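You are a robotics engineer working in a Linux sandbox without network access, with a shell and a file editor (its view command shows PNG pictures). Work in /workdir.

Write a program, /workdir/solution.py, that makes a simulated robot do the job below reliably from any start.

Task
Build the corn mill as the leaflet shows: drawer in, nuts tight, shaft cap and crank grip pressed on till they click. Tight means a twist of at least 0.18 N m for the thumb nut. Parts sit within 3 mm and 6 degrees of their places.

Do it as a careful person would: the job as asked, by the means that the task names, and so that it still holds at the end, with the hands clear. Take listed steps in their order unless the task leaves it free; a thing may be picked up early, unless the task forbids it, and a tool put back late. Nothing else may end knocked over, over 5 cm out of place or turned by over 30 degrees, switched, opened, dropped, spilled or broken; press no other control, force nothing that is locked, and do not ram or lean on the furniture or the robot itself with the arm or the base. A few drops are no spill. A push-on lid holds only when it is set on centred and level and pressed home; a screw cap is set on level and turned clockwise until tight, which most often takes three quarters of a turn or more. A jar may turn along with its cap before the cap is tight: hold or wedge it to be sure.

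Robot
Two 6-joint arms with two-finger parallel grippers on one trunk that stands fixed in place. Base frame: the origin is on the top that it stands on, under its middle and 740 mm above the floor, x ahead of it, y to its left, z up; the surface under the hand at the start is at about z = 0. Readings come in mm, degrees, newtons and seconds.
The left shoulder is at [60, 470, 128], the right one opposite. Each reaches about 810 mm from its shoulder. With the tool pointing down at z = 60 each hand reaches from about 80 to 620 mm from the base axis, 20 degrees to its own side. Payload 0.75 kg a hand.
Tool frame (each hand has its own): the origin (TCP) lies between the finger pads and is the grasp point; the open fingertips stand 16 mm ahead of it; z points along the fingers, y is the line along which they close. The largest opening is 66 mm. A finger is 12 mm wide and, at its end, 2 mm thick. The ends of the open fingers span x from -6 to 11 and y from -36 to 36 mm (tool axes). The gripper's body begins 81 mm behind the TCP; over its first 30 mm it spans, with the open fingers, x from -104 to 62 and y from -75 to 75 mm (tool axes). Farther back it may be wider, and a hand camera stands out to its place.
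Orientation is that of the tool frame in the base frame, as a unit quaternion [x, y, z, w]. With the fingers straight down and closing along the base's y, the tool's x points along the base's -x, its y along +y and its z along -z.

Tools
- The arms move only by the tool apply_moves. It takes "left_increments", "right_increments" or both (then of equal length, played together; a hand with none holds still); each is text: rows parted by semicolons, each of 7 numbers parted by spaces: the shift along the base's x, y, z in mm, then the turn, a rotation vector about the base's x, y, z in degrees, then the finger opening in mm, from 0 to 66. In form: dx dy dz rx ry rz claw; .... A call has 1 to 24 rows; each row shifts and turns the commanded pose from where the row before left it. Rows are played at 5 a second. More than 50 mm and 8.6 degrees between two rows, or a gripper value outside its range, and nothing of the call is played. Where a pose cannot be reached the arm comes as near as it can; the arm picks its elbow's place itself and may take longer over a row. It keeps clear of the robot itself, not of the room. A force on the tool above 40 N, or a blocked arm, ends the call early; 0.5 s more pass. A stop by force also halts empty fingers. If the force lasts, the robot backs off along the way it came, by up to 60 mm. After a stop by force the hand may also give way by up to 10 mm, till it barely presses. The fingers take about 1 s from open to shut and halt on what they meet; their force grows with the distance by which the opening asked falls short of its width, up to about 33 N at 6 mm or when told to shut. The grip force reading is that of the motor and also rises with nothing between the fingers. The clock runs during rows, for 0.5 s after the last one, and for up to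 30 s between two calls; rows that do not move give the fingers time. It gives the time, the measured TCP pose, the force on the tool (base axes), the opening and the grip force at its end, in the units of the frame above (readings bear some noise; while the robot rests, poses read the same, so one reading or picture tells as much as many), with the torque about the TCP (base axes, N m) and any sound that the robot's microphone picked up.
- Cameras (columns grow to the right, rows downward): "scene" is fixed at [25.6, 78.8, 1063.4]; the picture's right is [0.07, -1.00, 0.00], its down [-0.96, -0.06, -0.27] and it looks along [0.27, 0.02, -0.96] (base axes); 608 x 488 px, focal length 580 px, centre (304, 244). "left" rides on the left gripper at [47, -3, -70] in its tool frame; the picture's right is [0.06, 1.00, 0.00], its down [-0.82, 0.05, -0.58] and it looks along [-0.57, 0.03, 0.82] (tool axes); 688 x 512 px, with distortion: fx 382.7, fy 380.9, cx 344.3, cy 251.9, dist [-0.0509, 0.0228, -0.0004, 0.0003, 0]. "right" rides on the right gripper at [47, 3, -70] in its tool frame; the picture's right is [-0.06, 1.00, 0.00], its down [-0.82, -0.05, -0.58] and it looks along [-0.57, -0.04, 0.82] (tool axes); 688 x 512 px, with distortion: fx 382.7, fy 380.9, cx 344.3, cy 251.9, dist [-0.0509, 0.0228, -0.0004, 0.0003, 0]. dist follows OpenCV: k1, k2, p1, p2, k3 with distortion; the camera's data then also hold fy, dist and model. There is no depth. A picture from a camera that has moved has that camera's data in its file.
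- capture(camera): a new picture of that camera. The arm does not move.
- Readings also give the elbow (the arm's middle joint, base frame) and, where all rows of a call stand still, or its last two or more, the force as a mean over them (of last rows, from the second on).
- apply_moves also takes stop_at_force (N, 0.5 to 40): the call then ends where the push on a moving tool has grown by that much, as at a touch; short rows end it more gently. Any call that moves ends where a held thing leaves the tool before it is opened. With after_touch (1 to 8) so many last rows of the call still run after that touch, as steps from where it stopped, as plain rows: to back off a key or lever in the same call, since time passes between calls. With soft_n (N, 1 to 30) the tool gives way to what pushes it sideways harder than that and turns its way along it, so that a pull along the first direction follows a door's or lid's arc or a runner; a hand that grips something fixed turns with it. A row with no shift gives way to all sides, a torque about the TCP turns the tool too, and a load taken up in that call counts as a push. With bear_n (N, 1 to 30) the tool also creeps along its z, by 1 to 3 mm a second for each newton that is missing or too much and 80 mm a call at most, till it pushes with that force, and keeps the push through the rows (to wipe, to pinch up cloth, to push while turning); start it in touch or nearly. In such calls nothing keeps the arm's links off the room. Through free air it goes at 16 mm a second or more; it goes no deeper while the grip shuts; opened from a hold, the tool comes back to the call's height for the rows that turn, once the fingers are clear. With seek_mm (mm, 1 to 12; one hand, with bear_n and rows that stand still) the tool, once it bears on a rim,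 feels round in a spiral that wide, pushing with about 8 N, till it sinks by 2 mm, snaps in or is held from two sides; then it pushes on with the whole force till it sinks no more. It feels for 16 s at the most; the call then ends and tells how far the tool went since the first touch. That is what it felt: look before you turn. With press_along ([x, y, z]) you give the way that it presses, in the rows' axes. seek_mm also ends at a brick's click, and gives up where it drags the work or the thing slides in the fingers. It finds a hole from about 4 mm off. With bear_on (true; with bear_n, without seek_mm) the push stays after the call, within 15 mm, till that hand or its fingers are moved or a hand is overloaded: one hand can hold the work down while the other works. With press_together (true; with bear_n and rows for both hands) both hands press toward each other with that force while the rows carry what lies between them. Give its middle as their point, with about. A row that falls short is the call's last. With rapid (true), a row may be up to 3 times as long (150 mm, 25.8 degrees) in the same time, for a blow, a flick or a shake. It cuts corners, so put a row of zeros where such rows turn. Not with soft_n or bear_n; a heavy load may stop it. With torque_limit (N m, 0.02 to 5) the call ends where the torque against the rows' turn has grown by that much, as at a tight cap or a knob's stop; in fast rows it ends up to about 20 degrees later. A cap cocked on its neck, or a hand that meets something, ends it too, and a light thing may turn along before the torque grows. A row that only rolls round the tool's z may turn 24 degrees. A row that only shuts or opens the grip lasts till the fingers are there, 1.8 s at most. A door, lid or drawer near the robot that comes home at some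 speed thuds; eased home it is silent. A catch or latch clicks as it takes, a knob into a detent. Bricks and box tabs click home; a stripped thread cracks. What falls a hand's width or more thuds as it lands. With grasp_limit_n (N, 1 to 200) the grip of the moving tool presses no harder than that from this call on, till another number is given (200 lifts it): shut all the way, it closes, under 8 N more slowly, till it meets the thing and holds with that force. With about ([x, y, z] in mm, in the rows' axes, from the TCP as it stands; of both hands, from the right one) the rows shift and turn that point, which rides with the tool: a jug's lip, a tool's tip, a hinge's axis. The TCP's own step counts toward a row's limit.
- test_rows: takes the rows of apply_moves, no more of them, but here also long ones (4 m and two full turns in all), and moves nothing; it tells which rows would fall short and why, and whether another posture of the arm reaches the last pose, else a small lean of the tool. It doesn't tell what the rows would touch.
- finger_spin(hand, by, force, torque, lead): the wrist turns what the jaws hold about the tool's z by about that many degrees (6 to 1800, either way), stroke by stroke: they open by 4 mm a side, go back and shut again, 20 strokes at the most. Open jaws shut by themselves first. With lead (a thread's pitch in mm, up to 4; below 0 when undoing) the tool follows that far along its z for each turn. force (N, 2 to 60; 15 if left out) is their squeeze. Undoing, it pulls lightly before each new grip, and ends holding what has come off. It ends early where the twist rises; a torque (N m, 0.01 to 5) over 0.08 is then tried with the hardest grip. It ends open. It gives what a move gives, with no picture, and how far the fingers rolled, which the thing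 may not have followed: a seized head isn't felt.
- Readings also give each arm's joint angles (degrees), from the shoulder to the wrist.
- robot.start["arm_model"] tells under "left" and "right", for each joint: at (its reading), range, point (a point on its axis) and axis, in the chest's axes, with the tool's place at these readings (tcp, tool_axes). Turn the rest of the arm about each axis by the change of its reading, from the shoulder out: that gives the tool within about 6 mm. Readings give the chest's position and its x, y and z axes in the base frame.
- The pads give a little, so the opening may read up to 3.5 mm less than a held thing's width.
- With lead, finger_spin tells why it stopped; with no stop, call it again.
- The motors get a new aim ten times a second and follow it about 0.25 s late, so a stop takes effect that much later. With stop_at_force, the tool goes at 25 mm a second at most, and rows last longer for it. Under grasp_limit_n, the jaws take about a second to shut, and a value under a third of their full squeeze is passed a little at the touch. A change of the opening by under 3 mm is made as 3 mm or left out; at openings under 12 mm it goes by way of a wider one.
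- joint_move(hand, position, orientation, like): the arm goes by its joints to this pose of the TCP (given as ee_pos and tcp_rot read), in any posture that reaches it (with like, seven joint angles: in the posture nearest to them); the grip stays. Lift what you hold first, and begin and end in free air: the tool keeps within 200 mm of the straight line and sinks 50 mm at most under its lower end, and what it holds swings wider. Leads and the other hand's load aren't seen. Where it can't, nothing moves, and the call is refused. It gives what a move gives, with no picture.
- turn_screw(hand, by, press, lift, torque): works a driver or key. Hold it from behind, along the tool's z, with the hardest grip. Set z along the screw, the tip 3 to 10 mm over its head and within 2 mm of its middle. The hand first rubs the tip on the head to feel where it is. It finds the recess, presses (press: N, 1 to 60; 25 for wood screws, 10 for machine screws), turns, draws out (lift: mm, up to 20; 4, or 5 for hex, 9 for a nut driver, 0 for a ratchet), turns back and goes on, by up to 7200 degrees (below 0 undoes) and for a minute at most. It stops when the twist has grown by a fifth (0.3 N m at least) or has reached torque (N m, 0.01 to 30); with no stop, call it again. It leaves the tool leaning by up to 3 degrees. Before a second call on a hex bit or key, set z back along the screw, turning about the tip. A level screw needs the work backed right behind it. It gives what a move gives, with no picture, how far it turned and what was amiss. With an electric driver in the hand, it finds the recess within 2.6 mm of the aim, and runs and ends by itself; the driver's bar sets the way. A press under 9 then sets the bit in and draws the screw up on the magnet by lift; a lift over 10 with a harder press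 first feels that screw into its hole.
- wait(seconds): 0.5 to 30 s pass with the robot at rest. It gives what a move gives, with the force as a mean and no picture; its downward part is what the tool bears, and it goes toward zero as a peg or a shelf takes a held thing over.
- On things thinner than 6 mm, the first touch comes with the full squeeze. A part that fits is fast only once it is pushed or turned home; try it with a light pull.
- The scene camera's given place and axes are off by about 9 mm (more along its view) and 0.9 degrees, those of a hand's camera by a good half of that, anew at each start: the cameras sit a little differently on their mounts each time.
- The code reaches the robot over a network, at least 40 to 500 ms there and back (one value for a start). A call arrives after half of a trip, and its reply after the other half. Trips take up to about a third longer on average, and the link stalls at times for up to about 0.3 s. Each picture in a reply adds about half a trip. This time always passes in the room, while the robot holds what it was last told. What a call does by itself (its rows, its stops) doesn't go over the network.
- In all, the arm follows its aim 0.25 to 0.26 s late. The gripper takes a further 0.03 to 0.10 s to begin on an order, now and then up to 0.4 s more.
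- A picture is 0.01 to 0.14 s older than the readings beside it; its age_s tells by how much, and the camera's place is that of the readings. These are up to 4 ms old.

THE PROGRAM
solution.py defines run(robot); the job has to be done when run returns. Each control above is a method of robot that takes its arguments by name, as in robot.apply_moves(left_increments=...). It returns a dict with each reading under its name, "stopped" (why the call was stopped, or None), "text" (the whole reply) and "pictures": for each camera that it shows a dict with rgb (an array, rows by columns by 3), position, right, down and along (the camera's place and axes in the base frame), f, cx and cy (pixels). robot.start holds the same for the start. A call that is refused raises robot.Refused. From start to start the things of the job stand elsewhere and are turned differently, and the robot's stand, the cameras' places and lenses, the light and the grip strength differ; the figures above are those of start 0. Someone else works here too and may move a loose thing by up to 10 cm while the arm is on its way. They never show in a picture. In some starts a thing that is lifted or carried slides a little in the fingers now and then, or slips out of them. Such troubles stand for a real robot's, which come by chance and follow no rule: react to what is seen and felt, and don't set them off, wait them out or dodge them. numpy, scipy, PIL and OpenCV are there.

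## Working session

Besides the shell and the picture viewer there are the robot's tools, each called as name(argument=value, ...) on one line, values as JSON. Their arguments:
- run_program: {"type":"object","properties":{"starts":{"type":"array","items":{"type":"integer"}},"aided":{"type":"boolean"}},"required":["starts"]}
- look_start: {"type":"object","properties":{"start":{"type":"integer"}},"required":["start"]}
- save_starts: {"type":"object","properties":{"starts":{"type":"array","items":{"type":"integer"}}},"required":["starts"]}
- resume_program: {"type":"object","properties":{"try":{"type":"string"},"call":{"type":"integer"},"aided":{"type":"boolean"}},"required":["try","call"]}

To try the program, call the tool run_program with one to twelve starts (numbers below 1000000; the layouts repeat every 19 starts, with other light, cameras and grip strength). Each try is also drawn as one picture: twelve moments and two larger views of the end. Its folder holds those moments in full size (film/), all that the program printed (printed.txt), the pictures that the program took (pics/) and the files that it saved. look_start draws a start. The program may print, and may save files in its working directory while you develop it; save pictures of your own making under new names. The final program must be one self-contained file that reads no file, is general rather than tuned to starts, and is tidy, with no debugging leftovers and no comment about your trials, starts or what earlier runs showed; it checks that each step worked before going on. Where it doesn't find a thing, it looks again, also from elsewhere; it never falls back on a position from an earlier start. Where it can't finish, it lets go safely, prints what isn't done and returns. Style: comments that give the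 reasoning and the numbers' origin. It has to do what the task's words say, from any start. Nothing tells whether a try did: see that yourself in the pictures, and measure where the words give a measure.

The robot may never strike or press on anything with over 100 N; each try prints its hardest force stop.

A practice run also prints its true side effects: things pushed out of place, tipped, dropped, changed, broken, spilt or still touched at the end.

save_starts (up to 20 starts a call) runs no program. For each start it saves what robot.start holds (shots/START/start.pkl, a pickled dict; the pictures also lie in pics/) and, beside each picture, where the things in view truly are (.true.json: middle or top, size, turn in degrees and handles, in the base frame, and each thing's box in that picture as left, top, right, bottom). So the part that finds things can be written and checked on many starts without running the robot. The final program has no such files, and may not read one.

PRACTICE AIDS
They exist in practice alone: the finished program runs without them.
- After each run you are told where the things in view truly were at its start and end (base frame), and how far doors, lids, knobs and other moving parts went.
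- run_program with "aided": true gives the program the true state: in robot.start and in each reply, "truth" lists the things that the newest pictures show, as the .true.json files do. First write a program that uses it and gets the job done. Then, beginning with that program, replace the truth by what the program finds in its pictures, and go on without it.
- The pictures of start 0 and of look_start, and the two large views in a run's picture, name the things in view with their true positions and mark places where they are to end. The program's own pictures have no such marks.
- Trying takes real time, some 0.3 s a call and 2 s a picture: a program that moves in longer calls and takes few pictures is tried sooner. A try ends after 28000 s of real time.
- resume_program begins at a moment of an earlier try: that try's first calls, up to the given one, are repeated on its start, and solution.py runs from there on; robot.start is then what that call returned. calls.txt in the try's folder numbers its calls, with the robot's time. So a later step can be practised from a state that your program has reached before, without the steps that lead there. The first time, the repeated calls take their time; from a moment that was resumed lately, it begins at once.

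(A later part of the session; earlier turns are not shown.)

View /workdir/runs/040_start93/pics/1338_left.png

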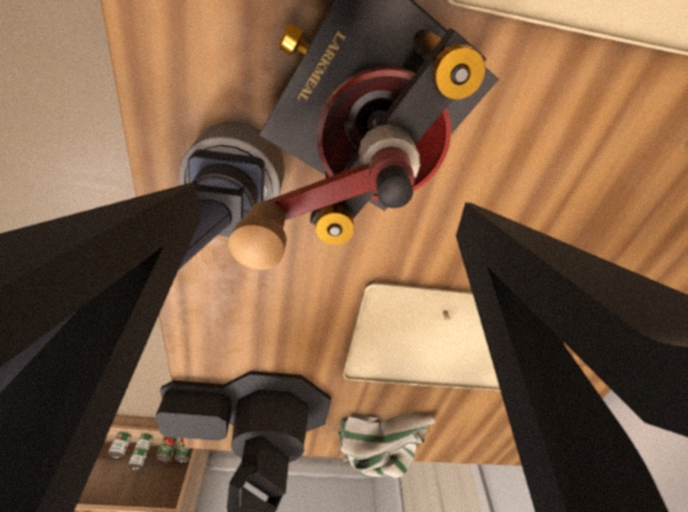

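```bash
cd /workdir && sed -n 860,1300p /tmp/built.py
```

```text
    def at(self):
        return self.place[:3, 3]

    def seen_as(self):
        return self.kind.shape.at(self.place)

    def blocks(self, place=None):
        place = self.place if place is None else place
        b = self.kind.blocks
        if place is None:
            return np.array([(0, 0, 0, 0, 0, 999, self.kind.height + 4) if self.haunt is None else self.haunt])
        if lean_of(place) > 20:
            # Lying, it is covered by discs.
            p = carry(place, skin(self.kind))
            return np.c_[p[:, :2], np.zeros((len(p), 3)), np.full(len(p), 4.0), p[:, 2]]
        p = carry(place, np.c_[b[:, :2], b[:, 5]])
        return np.c_[p[:, :2], np.full(len(b), yaw_of(place)), b[:, 2:5], p[:, 2]]


@functools.lru_cache(None)
def skin(kind):
    """Points round a part's blocks, from its foot to their tops."""
    out = []
    for x, y, a, b, r, top in kind.blocks:
        us, vs = (np.linspace(-h, h, 1 + int(np.ceil(h / 6))) for h in (a, b))
        edge = [(u, v) for u in us for v in vs if abs(u) == a or abs(v) == b]
        ring = circle(0, 0, 0, r, max(4, int(r / 1.5)))[:-1, :2]
        flat = (np.array(edge)[:, None] + ring).reshape(-1, 2) + (x, y)
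        out += [np.c_[flat, np.full(len(flat), z)] for z in np.linspace(0, top, 2 + int(top / 35))]
    return np.vstack(out)


@functools.lru_cache(None)
def hand_skin(width):
    """Points on the underside of a hand (tool frame): the wedge-shaped fingers, the rail that
    they run on, the housing beyond it and the camera before it; and, since it may lean, on its
    sides. The sizes are those given for the gripper."""
    def sheet(x0, x1, y, z):
        return [(u, v, z)
                for u in np.linspace(x0, x1, 1 + int((x1 - x0) / 9)) for v in np.linspace(-y, y, 1 + int(y / 4.5))]
    points = sheet(-35, 30, 76, -81) + sheet(-105, -35, 30, -81) + sheet(36, 63, 16, -58)
    for z in (-98, -115, -135):
        points += sheet(-105, -105, 30, z) + sheet(63, 63, 16, z + 22)
        points += [(x, y, z) for x in (-80, -55) for y in (-30, 30)]
    points += [(x, y, -105) for x in (-35, -13, 8, 30) for y in (-76, 76)]
    for up in (0, 5, 10, 17, 25, 35, 45, 55, 70, 85):
        for x in np.linspace(max(-2 - 0.37 * up, -30), min(9 + 0.22 * up, 25), 3 + up // 15):
            points += [(x, side * (width / 2 + y), 16 - up) for side in (-1, 1) for y in (0, min(2 + 0.44 * up, 38))]
    return np.array(points)


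def rooms(points, blocks, above=1.0):
    """How far each point stays clear of the blocks (below 0: it lies in one). Room over their
    tops is counted `above` times."""
    d = points[..., None, :2] - blocks[:, :2]
    c, s = np.cos(np.radians(blocks[:, 2])), np.sin(np.radians(blocks[:, 2]))
    u = np.abs(d[..., 0] * c + d[..., 1] * s) - blocks[:, 3]
    v = np.abs(d[..., 1] * c - d[..., 0] * s) - blocks[:, 4]
    beside = np.hypot(np.maximum(u, 0), np.maximum(v, 0)) + np.minimum(np.maximum(u, v), 0) - blocks[:, 5]
    return np.maximum(beside, above * (points[..., None, 2] - blocks[:, 6])).min(axis=-1, initial=np.inf)


def room(points, blocks, above=1.0):
    return float(rooms(points, blocks, above).min())


def table_room(points, blocks):
    """The same along the table, whatever the heights."""
    return rooms(points * (1, 1, 0) - 999 * UP, blocks)


def grid(xs, ys):
    return np.array([(x, y, 0.0) for x in xs for y in ys])


def arm_room(arm, q, blocks):
    """The same for the wrist and the forearm, taken as 45 mm thick round their middle line."""
    T, _, joints = arm.chain.forward(q + arm.errors[:6])
    line = np.vstack([np.linspace(joints[2], joints[4], 12), np.linspace(joints[4], carry(T, (0, 0, -130)), 4)])
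    return room(line, blocks) - 45


# ------------------------------------------------------------------------------------ calibration

# How far the readings may be off: the six joints (degrees), then the camera's place on the hand.
# The hand is said to lie 2 to 6 degrees from where it is read; most of that is in the wrist.
ERROR_DOUBT = np.array([1.5, 0.8, 1.0, 4.0, 2.0, 3.5, 1.5, 1.0, 1.5, 0.5, 0.5, 0.6])
# What is left of a hand's pose error once those are known (play and flex), mm and degrees.
LEFT_OVER = np.array([0.4, 0.4, 0.4, 0.1, 0.1, 0.1])


def lever(arm):
    """How a step of a rigid thing at one point shows at another, `arm` away."""
    M = np.eye(6)
    M[:3, 3:] = -np.radians(np.cross(np.eye(3), arm))
    return M


class Mark:
    """A thing that stands still on the table and serves as a landmark."""

    def __init__(self, place):
        self.place = place


class Survey:
    """Finds the arms' reading errors together with the landmarks' places: a landmark has to come
    out level, on the table and at one place from wherever either hand sees it."""

    def __init__(self, arms):
        self.arms, self.marks, self.sightings = list(arms), [], []
        self.doubt = np.diag(np.tile(ERROR_DOUBT, 2) ** 2)

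    def slope(self, arm, q, point):
        """How something seen at a point moves with that arm's errors."""
        T, joints, _ = arm.chain.forward(q + arm.errors[:6])
        return lever(point - T[:3, 3]) @ np.c_[joints, np.kron(np.eye(2), T[:3, :3])]

    def unsure(self, arm, point):
        """The covariance of the pose that this arm's camera would now give for a thing at point."""
        k = 12 * self.arms.index(arm)
        slope, move = self.slope(arm, arm.q, point), lever(point - arm.tool[:3, 3])
        return slope @ self.doubt[k:k + 12, k:k + 12] @ slope.T + move @ np.diag(LEFT_OVER ** 2) @ move.T

    def add(self, view, mark, found):
        if mark not in self.marks:
            self.marks.append(mark)
        move = lever(found.place[:3, 3] - view.tool[:3, 3])
        weight = np.linalg.inv(np.linalg.inv(found.known + 1e-6 * np.eye(6)) + move @ np.diag(LEFT_OVER ** 2) @ move.T)
        self.sightings.append((view.arm, view.q, inverse(view.tool) @ found.place, weight, mark))
        for _ in range(3):
            self.improve()

    def improve(self):
        size = 24 + 6 * len(self.marks)
        prior = np.r_[np.tile(ERROR_DOUBT, 2), np.tile([300, 300, 0.3, 0.08, 0.08, 300], len(self.marks))] ** -2.0
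        now = np.concatenate([a.errors for a in self.arms] + [
            np.r_[0, 0, m.place[2, 3], swing(UP, m.place[:3, 2])] for m in self.marks])
        normal, pull = np.diag(prior), prior * now
        for arm, q, relative, weight, mark in self.sightings:
            seen = arm.truly(q) @ relative
            miss, slope = gap(seen, mark.place), np.zeros((6, size))
            a, m = 12 * self.arms.index(arm), 24 + 6 * self.marks.index(mark)
            slope[:, a:a + 12], slope[:, m:m + 6] = self.slope(arm, q, seen[:3, 3]), -np.eye(6)
            # A sighting that fits much worse than it should counts for less.
            weight = weight / max(1.0, np.sqrt(miss @ weight @ miss) / 4)
            normal += slope.T @ weight @ slope
            pull += slope.T @ weight @ miss
        self.doubt = np.linalg.inv(normal)
        step = -self.doubt @ pull
        for k, arm in enumerate(self.arms):
            arm.errors = arm.errors + step[12 * k:12 * k + 12]
        for k, mark in enumerate(self.marks):
            mark.place = nudged(mark.place, step[24 + 6 * k:30 + 6 * k])


def snap(arm):
    """A picture from a hand's camera, placed by that arm's corrected pose."""
    picture = arm.robot.capture(camera=arm.hand)["pictures"][arm.hand]
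    if arm.mount is None:
        arm.mount = find_mount(arm, picture)
    view = View(picture, arm.tool @ arm.mount)
    view.arm, view.q, view.tool = arm, arm.q, arm.tool
    hide_fingers(view, view.tool, arm.width)
    return view


def find_mount(arm, picture):
    """The camera's place on the hand, from where it sees the fingers. It is given least well
    along its view, so that depth is searched."""
    given = inverse(arm.read) @ View(picture).place
    view, shape = View(picture, given), fingers(arm.width)
    tries = [slide(view, shape, pose(at=given[:3, 2] * depth), 12, blur=2) for depth in range(-18, 19, 4)]
    found = fit([view], shape, np.eye(4), [6, 6, 6, 0.3, 0.3, 0.3], start=max(tries, key=lambda t: t[1])[0])
    return inverse(found.place) @ given


def lock_on(view, shape, core, guess, doubt, reach, behind=()):
    """Fit a big shape whose pose is known only roughly: first its core is slid over the picture,
    under a few leans, since the camera itself may lean by some degrees more than is read."""
    best = Fit(guess)
    for lean in ((0, 0), (4, 0), (-4, 0), (0, 4), (0, -4)):
        leaned = nudged(guess, np.r_[0, 0, 0, lean, 0], guess[:3, 3] + DECK * UP)
        start = slide(view, core, leaned, reach, behind, (-6, 0, 6), 2)[0]
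        found = fit([view], shape, guess, doubt, behind, (12, 10, 8, 5, 3, 2), start, 7)
        best = max(best, found, key=lambda f: f.share)
        if best.share > 0.7:
            break
    return fit([view], shape, guess, doubt, behind, (3, 2), best.place)


# ---------------------------------------------------------------------------------- getting about

def drawn_back(tool, rise):
    """A pose `rise` higher, to which the fingers slide along their pads."""
    along = UP - tool[:3, 1] * tool[2, 1]
    return shifted(tool, along * rise / along[2])


def raised(arm, tool, height):
    """That pose at no less than this height, drawn in or out as far as the arm's reach demands; or None."""
    if height <= tool[2, 3]:
        return tool
    inward = unit((arm.shoulder - tool[:3, 3]) * (1, 1, 0))
    ups = (shifted(tool, (height - tool[2, 3]) * UP + back * inward) for back in (0, 10, 20, 30, 45, 60, -20, -40, -70))
    return next((up for up in ups if arm.joints_for(up) is not None), None)


def ways(arm, start, goal):
    """Poses that lead from over a start to over a goal: first straight across and ever higher,
    then swerving. On its way a turning hand may lean and dip what it holds, so last come ways on
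    which it has finished turning 130 mm short of the goal, clear of the mill's deck."""
    levels = [[start, goal]]
    for height in np.arange(min(start[2, 3], goal[2, 3]), 400, 16):
        ends = [raised(arm, T, height) for T in (start, goal)]
        if any(T is not None for T in ends):
            levels.append([below if T is None else T for T, below in zip(ends, levels[-1])])
            yield levels[-1]
    for swerve, (first, last) in itertools.product((-110, 110, 220), levels[1:]):
        ends = [arm.q if T is start else arm.joints_for(T, 601.0) for T in (first, last)]
        if all(q is not None for q in ends):
            middle = arm.between(*(q + arm.errors[:6] for q in ends), [0.5])[0]
            yield [first, shifted(middle, swerve * unit((middle[:3, 3] - arm.shoulder) * (1, 1, 0))), last]
    for (first, last), side in itertools.product(levels[:-4:-1], range(0, 360, 45)):
        yield [first, shifted(last, 130 * heading(side)), last]


class Bench:
    """The two arms and all that stands between them."""

    def __init__(self, robot):
        self.robot = robot
        self.arms = self.left, self.right = Arm(robot, "left"), Arm(robot, "right")
        self.mill = Thing(MILL)
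        self.trays = [Thing(TRAY), Thing(TRAY)]    # right, left
        self.parts, self.pegs = [Thing(kind) for kind in KIT], []

    def blocks(self, *without):
        """All that is in the way, but for some things and what the hands hold."""
        rows = [MAST] + [[(*arm.shoulder[:2], 0, 0, 0, 105, 40), (*arm.shoulder[:2], 0, 0, 0, 70, 170)]
                         for arm in self.arms]
        tray = self.trays[1].place
        if tray is not None:
            # The leaflet stands just behind the drawer's tray and leans back.
            back = heading(wrap(yaw_of(tray), 180))
            rows.append([(*(tray[:3, 3] + (212 + 0.25 * z) * back)[:2], bearing(back), 50, 230, 0, z + 60)
                         for z in range(0, 300, 60)])
        without += (self.left.held, self.right.held)
        things = [self.mill] + self.trays + self.pegs + self.parts
        return np.vstack(rows + [t.blocks() for t in things if t not in without])

    def floor(self, points):
        """The height of what things stand on there."""
        trays = np.vstack([np.zeros((0, 7))] + [t.blocks() for t in self.trays if t.place is not None])
        return TRAY_FLOOR * (table_room(points, trays) < -3)

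    @staticmethod
    def clear(arm, tool, width, blocks, load=None, above=1.0):
        """How much room a hand at this pose would have; far below 0 if it is out of reach."""
        q = arm.joints_for(tool, 597.0)
        if q is None:
            return -999.0
        points = carry(tool, hand_skin(round(width)) if load is None else np.vstack([hand_skin(round(width)), load]))
        near = blocks[np.hypot(*(blocks[:, :2] - tool[:2, 3]).T) < 190 + blocks[:, 3:6].sum(axis=1)]
        return min(room(points, near, above), arm_room(arm, q, blocks))

    def route(self, arm, goal, width):
        """Poses that lead up, over and down to the goal, as low and straight as leaves a finger's
        width of room, and twice that underneath, since the hand may sag by a centimetre on a long
        move. Where there is not that much, the roomiest way is taken."""
        start, blocks = arm.tool, self.blocks()
        load = None if arm.held is None else carry(arm.hold, skin(arm.held.kind))

        def room_along(stops, least):
            space = 12.0
            for ends in zip(stops, stops[1:]):
                a, b = (arm.q if T is start else arm.joints_for(T, 601.0) for T in ends)
                if a is None or b is None:
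                    return -999.0
                count = 3 + int(max(np.linalg.norm(gap(*ends)[:3]) / 20, abs(a[5] - b[5]) / 14))
                for T in arm.between(a + arm.errors[:6], b + arm.errors[:6], np.linspace(0, 1, count)[1:-1]):
                    lowest = min(carry(T, p)[:, 2].min() for p in (hand_skin(round(width)), load) if p is not None)
                    space = min(space, lowest / 2, self.clear(arm, T, width, blocks, load, 0.5))
                    if space <= least:
                        return space
            return space

        best = (0.5, None)
        for stops in ways(arm, start, goal):
            space = room_along(stops, best[0])
            if space > best[0]:
                best = (space, stops)
            if space >= 12:
                break
        return best[1]

    def rise(self, arm):
        """Go straight up till the hand, and what it holds, is clear of everything."""
        blocks = self.blocks()
        load = None if arm.held is None else carry(arm.hold, skin(arm.held.kind))
        stops = [T for T in (shifted(arm.tool, z * UP) for z in range(0, 170, 6))
                 if arm.joints_for(T, 597.0) is not None]
        free = next((T for T in stops if self.clear(arm, T, arm.width, blocks, load) > 3), None)
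        if free is not None and free[2, 3] > arm.tool[2, 3] + 1:
            arm.go(shifted(free, 4 * UP), 20, learn=False)

    def travel(self, arm, goal, claw=None):
        self.rise(arm)
        stops = None if arm.joints_for(goal, 601.0) is None else self.route(arm, goal, max(arm.width, claw or 0))
        if stops is None:
            raise Trouble(f"the {arm.hand} hand has no free way to {np.round(goal[:3, 3])}")
        pace = 45 if arm.held is None else 32
        if np.abs(gap(stops[0], arm.tool)).max() > 4:
            arm.go(stops[0], pace)
        for stop in stops[1:]:
            if np.abs(gap(stop, goal)).max() > 4:
                arm.go(stop, pace, claw=claw)
        arm.go(goal, pace, claw=claw)

    def clear_for(self, arm):
        """Take the other hand out of this one's way, to its own side."""
        other = self.right if arm is self.left else self.left
        side = np.sign(other.shoulder[1])
        if other.tool[1, 3] * side < 310 or other.tool[2, 3] < 190:
            self.travel(other, pointing((250, 350 * side, 270), -30 * side))


# ---------------------------------------------------------------------------------------- looking

def doubt_at(place, pivot, along, about):
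    """The covariance of a pose that may be off along and about the axes of `pivot`."""
    M = lever(place[:3, 3] - pivot[:3, 3]) @ np.kron(np.eye(2), pivot[:3, :3])
    return M @ np.diag(np.r_[along, about] ** 2.0) @ M.T


def levelled(place, z=None):
    return upright(*place[:2, 3], place[2, 3] if z is None else z, yaw_of(place))


def moved_on_top(guess, found, kind):
    """The guess, shifted and turned on its level top as the found pose is."""
    spin = 0 if kind.round and abs(guess[2, 2]) > 0.9 else gap(found, guess)[5]
    return pose(turn(spin * UP) @ guess[:3, :3], (*found[:2, 3], guess[2, 3]))


def colour_share(view, kind, place):
    pixels = view.pixels_of(kind.shape, place)
    return view.read(view.coloured(LOOKS[kind][0]), pixels).mean() if len(pixels) else 0.0


class Lookout(Bench):
    """Measures things that are about where they are expected."""

    def __init__(self, robot):
        super().__init__(robot)
        self.survey = Survey(self.arms)
        self.mark = None    # the mill as a landmark; None while it may have moved

    def view_of(self, arm, point, side=0.0, drop=200.0):
        """A pose, `drop` above a point, from which the hand's camera shows it just below the
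        fingertips, or farther up between them where the arm cannot get that near."""
        out, blocks = bearing(point - arm.shoulder) + side, self.blocks()
        for back in (0, 20, 40, 70, 100, 140, -40, -80):
            for lean in (0, 12, 24):
                tool = pointing(point + drop * UP - (0.43 * drop + back + 3.5 * lean) * heading(out), out, lean)
                if arm.joints_for(tool) is not None and self.clear(arm, tool, 66, blocks) > 15:
                    return tool
        return None

    def look_at(self, arm, point, side=0.0, drop=200.0):
        """A picture of a point, or None if the hand cannot get to see it from that side."""
        tool = self.view_of(arm, point, side, drop)
        if tool is None:
            return None
        self.clear_for(arm)
        self.rise(arm)
        if self.route(arm, tool, 66) is None:
            return None
        self.travel(arm, tool, 66 if arm.held is None else None)
        return snap(arm)

    def screens(self, view, *without):
        """The shapes that may hide something in this picture."""
        held = view.arm.held
        things = [t for t in [self.mill] + self.parts
                  if (t.fitted or t is self.mill) and t.place is not None and t not in without]
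        shapes = [t.seen_as() for t in things if np.linalg.norm((t.at - view.eye)[:2]) < 400]
        return shapes + ([] if held is None or held in without else [held.kind.shape.at(view.tool @ view.arm.hold)])

    def put_mill(self, place):
        for part in self.parts:
            if part.seat is not None:
                part.place = place @ part.seat
        self.mill.place = place

    def lose_mill(self):
        self.mill.rest = self.mill.place
        self.mill.lose(max([ROD_TOP] + [part.blocks()[:, 6].max() for part in self.parts if part.fitted]))

    def mill_shapes(self):
        """The body, and its deck alone, each with the parts on it as things that merely hide."""
        fitted = [part.kind.shape.at(part.seat, 0.0) for part in self.parts if part.fitted]
        return Shape([BODY] + fitted), Shape([DECK_SHAPE] + fitted)

    def sight_mill(self, view, loose=False):
        """Measure the mill's body in a picture, which also teaches the arm its reading errors.
        Tell whether it was there, or None if the picture could not show enough of it."""
        guess, (body, deck) = self.mill.place if self.mark is None else self.mark.place, self.mill_shapes()
        behind = self.screens(view, self.mill, *(part for part in self.parts if part.fitted))
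        if len(view.outline(body, guess, behind, 4.0)[0]) < 45:
            return None
        still = 4 * self.survey.unsure(view.arm, guess[:3, 3])
        nudge = still + np.diag([1.5, 1.5, 0.5, 0.2, 0.2, 1.0]) ** 2
        found = Fit(guess) if loose else fit([view], body, guess, nudge, behind, (8, 5, 3, 2))
        if found.share < 0.78:
            other = lock_on(view, body, deck, guess, nudge + np.diag([30, 30, 0, 0, 0, 10]) ** 2, 45, behind)
            if other.share > found.share + 0.08 and other.count > found.count:
                found = other
        # From over its middle only two parallel edges show, too little to tell of a new place.
        off, plain = gap(found.place, guess), found.count > 75
        if found.share < 0.55 or found.count < 25 or not plain and off @ np.linalg.solve(nudge, off) > 12:
            return False
        if self.mark is None or plain and off @ np.linalg.solve(still, off) > 20:
            self.mark = Mark(levelled(found.place, 0.0))
        self.survey.add(view, self.mark, found)
        # The picture moves with the arm's corrected pose. The mill is then taken just as this
        # picture shows it, which leaves the arm's play out of the moves that follow.
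        self.put_mill(view.arm.tool @ inverse(view.tool) @ found.place)
        view.tool, view.place = view.arm.tool, view.arm.tool @ view.arm.mount
        return True

    def checked(self, view):
        """That picture, after the mill has been measured anew in it, if it shows."""
        if self.sight_mill(view) is False:
            self.lose_mill()
            raise Trouble("the mill is not where it was")
        return view

    def mill_picture(self, arm):
        return self.checked(snap(arm))
```

```bash
cd /workdir && sed -n 1300,1720p /tmp/built.py
```

```text
    def study_mill(self, arm, sides, loose=False):
        """Measure the mill from several sides; tell in how many pictures it was found."""
        seen = 0
        for side in sides:
            view = self.look_at(arm, self.mill.at + 60 * UP, side, 215)
            seen += view is not None and bool(self.sight_mill(view, loose and not seen))
        return seen

    def sight(self, view, thing):
        """Measure a loose thing that is about where it was seen last."""
        guess, shape, reach = thing.place, thing.kind.shape, 14.0
        beside = [t for t in self.parts if t.place is not None and not t.fitted and t not in (thing, view.arm.held)]
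        behind = self.screens(view, thing) + [t.seen_as() for t in beside if np.linalg.norm(t.at - thing.at) < 110]
        start = slide(view, shape, guess, reach, behind, (0,) if thing.kind.round and thing.upright else (-6, 0, 6))[0]
        doubt = self.survey.unsure(view.arm, guess[:3, 3]) + np.diag([reach, reach, 0.5, 0.3, 0.3, 6.0]) ** 2
        found = fit([view], shape, guess, doubt, behind, (6, 4, 3, 2), start, size_doubt=0.01)
        colour = colour_share(view, thing.kind, found.place)
        # White on cream, or wood on wood, shows few edges; the right colour then makes up for some.
        if found.share < 0.42 - 0.12 * (colour > 0.6) or found.count < 12:
            return False
        thing.place = moved_on_top(guess, found.place, thing.kind)
        thing.place[2, 3] = found.place[2, 3]
        return True

    def sight_held(self, view):
        """Measure how the held thing lies between the fingers; tell whether it was seen there."""
        arm = view.arm
        shape, guess = arm.held.kind.shape, view.tool @ arm.hold
        pads, behind = view.tool @ pose(at=(3, 0, 10)), self.screens(view, arm.held)
        doubt = doubt_at(guess, pads, (1.5, 0.7, 1.0), (1.0, 1.5, 1.0))
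        found = fit([view], shape, guess, doubt, behind, (8, 5, 3, 2, 2), size_doubt=0.01)
        doubt = doubt_at(guess, pads, (5.0, 1.5, 6.0), (3.0, 12.0, 3.0))
        swings = [(0, way * angle) for angle in (6, 13, 21, 30) for way in (-1, 1)]
        for tip, swung in [(0, 0), (4, 0), (-4, 0)] + swings:
            if found.share > 0.6:
                break
            # It may have slid or swung in the grip.
            start = nudged(guess, np.r_[0, 0, 0, pads[:3, :2] @ (tip, swung)], pads[:3, 3])
            other = fit([view], shape, guess, doubt, behind, (8, 5, 3, 2, 2),
                        slide(view, shape, start, 12, behind)[0], size_doubt=0.01)
            # Swung out of sight, a few edges would make a large share; so more of them must be met.
            if other.share > found.share + 0.12 and other.count > found.count:
                found = other
        if found.share > 0.35:
            arm.hold = inverse(view.tool) @ found.place
        return found.share > 0.35

    def check_held(self, view):
        if not self.sight_held(view):
            raise Trouble(f"the {view.arm.held.kind.name} is not seen between the fingers")

    def sight_fitted(self, view, thing):
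        """The best fit of a part on its pin, at its seat or stuck above it."""
        guess, behind, shape = thing.place, self.screens(view, thing), thing.kind.shape
        doubt = np.diag([1.0, 1.0, 6.0, 2.0, 2.0, 3.0]) ** 2
        tries = [fit([view], shape, guess, doubt, behind, (5, 3, 2), shifted(guess, z * UP), size_doubt=0.01)
                 for z in (0, 4, 8, 13, 19, 26)]
        return max(tries, key=lambda f: f.share - 0.008 * abs(f.place[2, 3] - guess[2, 3]))

    def best_of(self, view, thing, places):
        """Which of some places a picture agrees with best for a thing, and how well."""
        behind, scores = self.screens(view, thing), []
        for place in places:
            points, runs, weights = view.outline(thing.kind.shape, place, behind, 3.0)
            score = view.agreement(carry(place, points), runs @ place[:3, :3].T, weights, 0.8)
            scores.append(score * (len(points) > 20))
        return int(np.argmax(scores)), max(scores)


# ---------------------------------------------------------------------------------------- finding

# Colours are ranges of a picture's tint, read off the parts in bright and in dim light.
RED = [[(0.65, 9), (-1.0, 0.3), (0, 9)], [(0.18, 0.65), (-0.19, 0.1), (4.4, 9)]]    # or pink with glare
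BRASS = [(0.2, 0.65), (-9, -0.72), (3.8, 9)]
WOOD = [(0.24, 0.56), (-0.72, -0.33), (3.8, 9)]
BLACK = [(-0.1, 0.32), (-0.36, 0.1), (0, 4.62)]
STEEL = [(-0.05, 0.3), (-0.38, 0.05), (3.6, 5.3)]
SHINY = [(-0.05, 0.56), (-0.72, 0.05), (3.6, 5.3)]    # steel that may mirror the table
WHITE = [(-0.1, 0.24), (-0.33, 0.05), (4.6, 9)]
CREAM = [(-0.05, 0.24), (-0.4, -0.15), (4.6, 9)]
# For each kind its colour, and a patch by which it is noticed: colour, middle and width. The most
# telling kinds come first, since what is found is not looked at again for the others.
LOOKS = {MILL: (BLACK, BLACK, (0, 0, DECK), 100), HOPPER: (RED, RED, (0, 0, 45), 70),
         DRAWER: (WOOD, BRASS, (0, -62, 25), 18), BRIDGE: (BLACK, BLACK, (0, 0, 8), 22),
         CRANK: (RED, RED, (0, 0, 10), 20), RING: (SHINY, STEEL, (0, 0, 25), 40),
         SHAFT: (SHINY, STEEL, (0, 0, 12), 20), PILLAR: (BRASS, BRASS, (0, 0, 40), 14),
         NUT: (BRASS, BRASS, (0, 0, 9), 22), GRIP: (WOOD, WOOD, (0, 0, 25), 24),
         COLLAR: (WHITE, WHITE, (0, 0, 13), 28), CAP: (BLACK, BLACK, (0, 0, 9), 15),
         SPRING: (SHINY, STEEL, (0, 0, 8), 14)}


# How else a part can come to rest after a fall: turned by so much about its x and then about y.
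# The odd angles follow from the shapes, such as the shaft's cone.
ON_SIDE, ON_HEAD = (0, 90), (180, 0)
FALLEN = {SPRING: [ON_SIDE], RING: [ON_SIDE], PILLAR: [ON_SIDE], COLLAR: [ON_SIDE], SHAFT: [(0, 95.4)],
          NUT: [ON_SIDE, ON_HEAD], GRIP: [(0, 79.4), ON_SIDE, (0, 140.2), ON_HEAD], CAP: [ON_SIDE, (0, 136.5), ON_HEAD],
          HOPPER: [(0, 75.1), ON_HEAD], BRIDGE: [(90, 0)], CRANK: [(180, -5.2), (90, 2.9), (-90, 2.9)], DRAWER: []}

# A stubby part has much the same outline either way up. Then circles (height, radius) tell: the
# spring's coils, the nut's boss and the holes in the undersides.
TELLTALES = {kind: Shape([kind.shape.at(np.eye(4), 0.0)]
                         + [Line(circle(0, 0, z, r), side) for z, r in circles for side in (UP, -UP)])
             for kind, circles in ((SPRING, [(z, 7.9) for z in range(3, 12, 2)]),
                                   (NUT, [(-0.1, 7.4)]), (CAP, [(-0.1, 3.7)]), (GRIP, [(-0.1, 4.6)]))}


def resting(kind, rot):
    """A part turned so, with its lowest point on the table."""
    return pose(rot, -UP * (kind.shape.edges(rot.T @ (0, 9000, 0), 2.0)[0] @ rot[2]).min())


@functools.lru_cache(None)
def stances(kind, fallen):
    """A part's poses on a level top, so finely turned that its far end moves by 8 mm a step."""
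    poses = []
    for roll, pitch in [(0, 0)] + (FALLEN[kind] if fallen else []):
        place = resting(kind, turn([0, pitch, 0]) @ turn([roll, 0, 0])) if roll or pitch else np.eye(4)
        far = np.linalg.norm(((skin(kind) - LOOKS[kind][2]) @ place[:3, :3].T)[:, :2], axis=1).max()
        yaws = [0] if kind.round and not pitch else np.arange(0, 360 if kind.round else kind.period, min(15, 460 / far))
        poses += [upright(0, 0, 0, yaw) @ place for yaw in yaws]
    return poses


def scan(view, kind, shape, poses, floor, allowed, blur=1.5, most=6):
    """The places where a picture best shows a shape: its edges are tried, in each of the poses,
    wherever the kind's patch of colour may be."""
    whole, colour, patch, width = LOOKS[kind]
    step, hits, height = int(1.5 * blur + 0.5), [], np.inf
    edgy = cv2.dilate(np.linalg.norm(view.slant(blur), axis=2) * ~view.hidden, np.ones((3 * width, 3 * width))) > 0.25
    for stance in poses:
        mark = carry(stance, patch)
        if abs(mark[2] - height) > 1:
            # Lying, bright steel mirrors the room; standing, it mirrors the table.
            mask = view.coloured(SHINY if whole is SHINY and lean_of(stance) < 1 else colour) & ~view.hidden
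            patches = cv2.blur(mask.astype(np.float32), (int(1.2 * width),) * 2) > 0.35
            v, u = np.nonzero((edgy & patches)[::step, ::step])
            if not len(u):
                continue
            height, pixels = mark[2], step * np.c_[u, v]
            spots = view.on_level(pixels, height + floor(view.on_level(pixels, height)))
            spots = spots[(np.linalg.norm(spots - view.eye, axis=1) < 560) & allowed(spots)]
            cells = np.unique(np.floor(spots[:, :2] / 80), axis=0, return_inverse=True)[1].ravel()
        for cell in np.unique(cells):
            here = spots[cells == cell]
            middle = here.mean(axis=0)
            place = shifted(stance, middle - mark)
            points, runs, weights = view.outline(shape, place, (), 5 * blur, False)
            score = view.agreement(carry(place, points) + (here - middle)[:, None],
                                   runs @ place[:3, :3].T, weights, blur, 0.7)
            for _ in range(2):
                k = score.argmax()
                hits.append((score[k], shifted(stance, here[k] - mark)))
                score[np.linalg.norm(here - here[k], axis=1) < width] = -1
    return distinct([hit for hit in hits if hit[0] > 0.06])[:most]


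def near_to(view, kind, place):
    """The best place in a picture for a part that has been nudged along its level top."""
    found = slide(view, kind.shape, place, 25, (), range(-30, 31, 5), 2)[0]
    sight = found[:3, 3] - view.eye
    return shifted(found, sight * (place[2, 3] - found[2, 3]) / sight[2])


def distinct(hits):
    """The hits by merit, without those that repeat a better one."""
    kept = []
    for merit, place in sorted(hits, key=lambda hit: -hit[0])[:60]:
        steps = (gap(place, other) for _, other in kept)
        if not any(np.linalg.norm(s[:3]) < 10 and np.linalg.norm(s[3:]) < 20 for s in steps):
            kept.append((merit, place))
    return kept


def weigh(views, kind, guess):
    """How much speaks for a thing at about this place, and the place as the best picture has it.
    Edges that are there count for it and missing ones against; its colour has to be right. The
    straight edge of something else is met in one direction only, which also counts against it."""
    merit, best = 0.0, Fit(guess)
    for view in views:
        if len(view.outline(kind.shape, guess, (), 4.0)[0]) < 12:
            continue
        start = slide(view, kind.shape, guess, 5.0)[0]
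        found = fit([view], kind.shape, guess, (3, 3, 1.5, 0.7, 0.7, 6), (), (4, 3, 2), start)
        shown, whole = (len(view.outline(kind.shape, found.place, (), 4.0, framed)[0]) for framed in (True, False))
        share = min(found.share, found.least + 0.2)
        if kind in TELLTALES:
            points, runs, weights = view.outline(TELLTALES[kind], found.place, (), 2.0)
            if len(points) > 10:
                telling = view.agreement(carry(found.place, points), runs @ found.place[:3, :3].T, weights, 0.8)
                share += 0.4 * (telling - 0.2)
        merit += shown / whole * (share * min(1.0, colour_share(view, kind, found.place) / 0.6) - 0.5)
        best = max(best, found, key=lambda f: f.count)
    return merit / len(views), moved_on_top(guess, best.place, kind)


def propped(views, kind, place):
    """The best merit and place for a part that lies about there with one end on something, such
    as a tray's 12 mm rim."""
    middle = carry(place, (0, 0, 0) if kind is DRAWER else skin(kind).mean(axis=0))
    fits = []
    for tilt in [np.zeros(3)] + [7 * heading(a) for a in range(0, 360, 90)]:
        start = nudged(place, np.r_[0, 0, 3, tilt], middle)
        doubt = doubt_at(place, pose(at=middle), (6, 6, 5), (8, 8, 8))
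        fits.append(fit(views, kind.shape, place, doubt, (), (10, 8, 6, 4, 3), start))
    return weigh(views, kind, max(fits, key=lambda f: f.share).place)


def find_tray(views, side):
    """A tray's place on one side of the table: where a 300 x 220 mm window has the most cream
    within it and the most wood round it."""
    xs, ys = np.arange(60, 640, 4), side * np.arange(-60, 620, 4)
    points = grid(xs, ys) + 8 * UP
    cream, wood, seen = np.zeros((3, len(points)), np.float32)
    for view in views:
        pixels = view.project(points)
        shown = view.shows(pixels) & (unit(points - view.eye) @ view.place[:3, 2] > 0.6)
        cream += shown * view.read(view.coloured(CREAM), pixels)
        wood += shown * view.read(view.coloured(WOOD), pixels)
        seen += shown
    cream, wood = ((a / np.maximum(seen, 1)).reshape(len(xs), len(ys)) for a in (cream, wood))
    window, best = grid(np.arange(-200, 201, 4), side * np.arange(-200, 201, 4)), (0.3, None)
    for yaw in np.arange(-90, 90, 1.5):
        out = table_room(window, Thing(TRAY, upright(0, 0, 0, yaw)).blocks()).reshape(101, 101)
        inside, around = (out < 0).astype(np.float32), (np.abs(out - 12) < 12).astype(np.float32)
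        score = sum(cv2.filter2D(image, -1, kernel / inside.sum(), borderType=cv2.BORDER_CONSTANT)
                    for image, kernel in ((cream - wood, inside), (wood, around)))
        i, j = np.unravel_index(score.argmax(), score.shape)
        if score[i, j] > best[0]:
            best = (score[i, j], upright(xs[i], ys[j], 0, yaw))
    return best[1]


def lettering(view, place):
    """How much more gold there is on the deck's front, over the opening, than on its back."""
    strips = [view.project(carry(place, grid(range(-30, 31), side * np.arange(42, 60)) + DECK * UP))
              for side in (-1, 1)]
    if not all(view.shows(strip).mean() > 0.6 for strip in strips):
        return 0.0
    gold = view.tint[..., 0] - view.tint[..., 1] > 0.62
    return np.subtract(*(view.read(gold, strip[view.shows(strip)]).mean() for strip in strips))


def sweep(near):
    """Points all over the table, by their distance from a first one."""
    points = grid(range(130, 440, 150), range(-520, 530, 210))
    return [near * np.array([1.0, 1.0, 0.0])] + sorted(points, key=lambda p: np.linalg.norm(p - near))


class Finder(Lookout):
    """Searches the table for things whose places are not known."""

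    def nearer(self, point):
        """The hand that sees a point better; the left one, which does the fine work, is preferred."""
        return self.left if self.left.range_to(point) < max(560, self.right.range_to(point)) else self.right

    def spot_mill(self, view):
        """The mill's place in a picture, though maybe turned by half a turn; or None."""
        if view is None:
            return None
        body, deck = self.mill_shapes()
        hits = scan(view, MILL, deck, [upright(0, 0, 0, yaw) for yaw in range(0, 180, 6)],
                    lambda p: 0.0, lambda p: p[:, 0] > 60, 3.0, 3)
        best = Fit(None)
        for _, guess in hits:
            for yaw in (0, 180):
                found = lock_on(view, body, deck, guess @ upright(0, 0, 0, yaw), (15, 15, 15, 4, 4, 6), 16)
                if found.count > 80 and found.share > best.share:
                    best = found
            if best.share > 0.8:
                break
        return best.place if best.share > 0.62 else None

    def find_mill(self):
        """Find the body, tell its front from its back, and measure it with the left hand."""
        for point in sweep(np.array([330.0, 80, 0]) if self.mill.haunt is None else self.mill.haunt[:3] * (1, 1, 0)):
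            arm = self.nearer(point)
            rough = self.spot_mill(self.look_at(arm, point, 0, 235 if self.mill.haunt is None else 280))
            for side in () if rough is None else (0, 45, -45):
                view = self.look_at(arm, rough[:3, 3] * (1, 1, 0) + 60 * UP, side, 215)
                place = self.spot_mill(view)
                if place is None:
                    continue
                # Parts on the deck hide the lettering; but by then the body can only have been nudged.
                covered = any(part.fitted and part.kind is not DRAWER for part in self.parts)
                front = place[:3, 0] @ self.mill.rest[:3, 0] if covered else lettering(view, place)
                if abs(front) > 0.1:
                    self.put_mill(levelled(place @ upright(0, 0, 0, 0 if front > 0 else 180), 0.0))
                    self.mark = None
                    if self.study_mill(self.left, (0, 45, -45), True):
                        return
                    self.lose_mill()
        raise Trouble("the mill's body is not to be seen")

    def veil(self, view):
        """Blank out in a picture all the things that are known already."""
        for thing in [self.mill] + self.parts:
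            if thing.place is not None and thing is not view.arm.held:
                view.hidden |= view.cover(thing.kind.shape, thing.place)
        return view

    def candidates(self, views, thing, near=None):
        """The places, with their merit and the best first, where pictures may show a part."""
        kind, known = thing.kind, self.blocks(*self.trays, *self.pegs, *(t for t in self.parts if t.place is None))

        def free(points):
            close = True if near is None else np.linalg.norm((points - near)[:, :2], axis=1) < 30
            on_table = (np.abs(points[:, 0] - 290) < 330) & (np.abs(points[:, 1]) < 680)
            return (table_room(points, known) > 0) & on_table & close

        # Only a part that has been lost may have fallen over, and it is still likelier to stand.
        poses = stances(kind, thing.haunt is not None)
        hits = distinct([hit for view in views
                         for hit in scan(view, kind, kind.shape, poses, self.floor, free, most=10)])
        places = [place for _, place in hits[:6 if thing.haunt is None else 14]]
        if kind is DRAWER and thing.rest is not None:
            # Its knob may be hidden, so it is also tried about its last place.
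            places += [near_to(view, kind, thing.rest) for view in views]
        weighed = [weigh(views, kind, place) for place in places]
        weighed = sorted(((merit - 0.02 * (lean_of(place) > 20), place) for merit, place in weighed),
                         key=lambda w: -w[0])
        if thing.haunt is not None and weighed and weighed[0][0] < 0.2:
            others = [propped(views, kind, place) for _, place in distinct(weighed)[:3]]
            weighed = sorted(weighed + [(merit - 0.06, place) for merit, place in others], key=lambda w: -w[0])
        return [w for w in weighed if room(carry(w[1], skin(kind)), known) > -8]

    def detect(self, views, thing):
        """Look for one part in some pictures of the same ground. What these leave in doubt, its
        being there or which way up it is, is settled with two more from close by."""
        kind, tried = thing.kind, []
        for merit, place in self.candidates(views, thing):
            point = carry(place, LOOKS[kind][2])
            if merit < -0.12 or len(tried) > 1:
                return
            if any(np.linalg.norm(point - other) < 25 for other in tried):
                continue
            tried.append(point)
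            close = []
            if merit < 0.15 or thing.haunt is not None:
                arm = self.nearer(point)
                drop = next((drop for drop in (115, 135, 165) if self.view_of(arm, point, 0, drop) is not None), 190)
                close = [self.look_at(arm, point, side * np.sign(arm.shoulder[1]), drop) for side in (-25, 45)]
                close = [self.veil(view) for view in close if view is not None]
            if close:
                merit, place = next(iter(self.candidates(close + views, thing, point)), (-1.0, None))
            if merit > (-0.03 if close else 0.15):
                thing.rest = thing.place = place
                for view in views:
                    view.hidden |= view.cover(kind.shape, place)
                return

    def detect_all(self, views):
        views = [self.veil(view) for view in views]
        for part in sorted(self.parts, key=lambda t: list(LOOKS).index(t.kind)):
            if part.place is None and views:
                self.detect(views, part)

    def forget_moved(self, views):
        """Take as lost the loose parts that these pictures should show plainly, and do not."""
        for part in self.parts:
            if part.place is None or part.fitted:
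                continue
            kind = part.kind
            others = [t.seen_as() for t in [self.mill] + self.parts if t.place is not None and t is not part]
            plain = [view for view in views if np.linalg.norm(part.at - view.eye) < 400
                     and len(view.outline(kind.shape, part.place, others)[0])
                     > 0.7 * len(view.outline(kind.shape, part.place, framed=False)[0])]
            if plain and all(weigh([view], kind, part.place)[0] < -0.2 for view in plain):
                part.lose()

    def search(self, near):
        """Look round a point, and then ever farther from it, till the places of all parts are known."""
        for point in sweep(near):
            if all(part.place is not None for part in self.parts):
                return
            arm = self.nearer(point)
            views = [self.look_at(arm, point, side * np.sign(arm.shoulder[1])) for side in (0, 50)]
            views = [view for view in views if view is not None]
            self.forget_moved(views)
            self.detect_all(views)
        missing = [part.kind.name for part in self.parts if part.place is None]
        if missing:
            raise Trouble("these are not found on the table: " + ", ".join(missing))

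    def find_all(self):
        """Let both arms learn their errors on the body, then find each side's tray and parts."""
        if self.study_mill(self.right, (0, 35, -35), True) + self.study_mill(self.left, (0,)) < 3:
            raise Trouble("the two hands do not agree on the mill's place")
        sides = {}
        for arm, tray in zip((self.right, self.left), self.trays):
            side = np.sign(arm.shoulder[1])
            first = [self.look_at(arm, np.array([330.0, y * side, 0]), 25 * side) for y in (200, 330)]
            rough = find_tray([view for view in first if view is not None], side)
            if rough is None:
                raise Trouble(f"no tray is seen before the {arm.hand} hand")
            views = [self.look_at(arm, rough[:3, 3] + (x, 0, 0), turn * side)
                     for x, turn in ((40, 0), (20, 50), (-120, 0))]
            sides[arm] = [view for view in views if view is not None]
            found = find_tray([view for view in first + views if view is not None], side)
            tray.place = rough if found is None else found
        for views in sides.values():
            self.detect_all(views)
        self.search(self.trays[1].at - (170, 0, 0))
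        self.pegs = [Thing(PEG, part.place) for part in self.parts if part.kind is PILLAR]


# ----------------------------------------------------------------------------- taking and putting

def opening(kind):
    return min(66.0, kind.width + 18)


def hover(thing, tool):
    """How far above its hold a hand waits, with the fingertips just over the thing's top."""
    return max(14.0, thing.blocks()[:, 6].max() + 14 - carry(tool, (3.5, 0, 16))[2])


# To stand a fallen part up: the point of it that is taken, its width there, and the lean from
# which it will drop back on its foot when let go, with some margin.
RIGHTING = {SPRING: ((0, 0, 7), 15.6, 28), SHAFT: ((0, 0, 58), 9.8, 8), RING: ((0, 0, 20), 47.6, 32),
            HOPPER: ((0, 0, 14), 55.8, 27), PILLAR: ((0, 0, 50), 15.8, 3), NUT: ((0, 0, 10), 24.7, 22),
```

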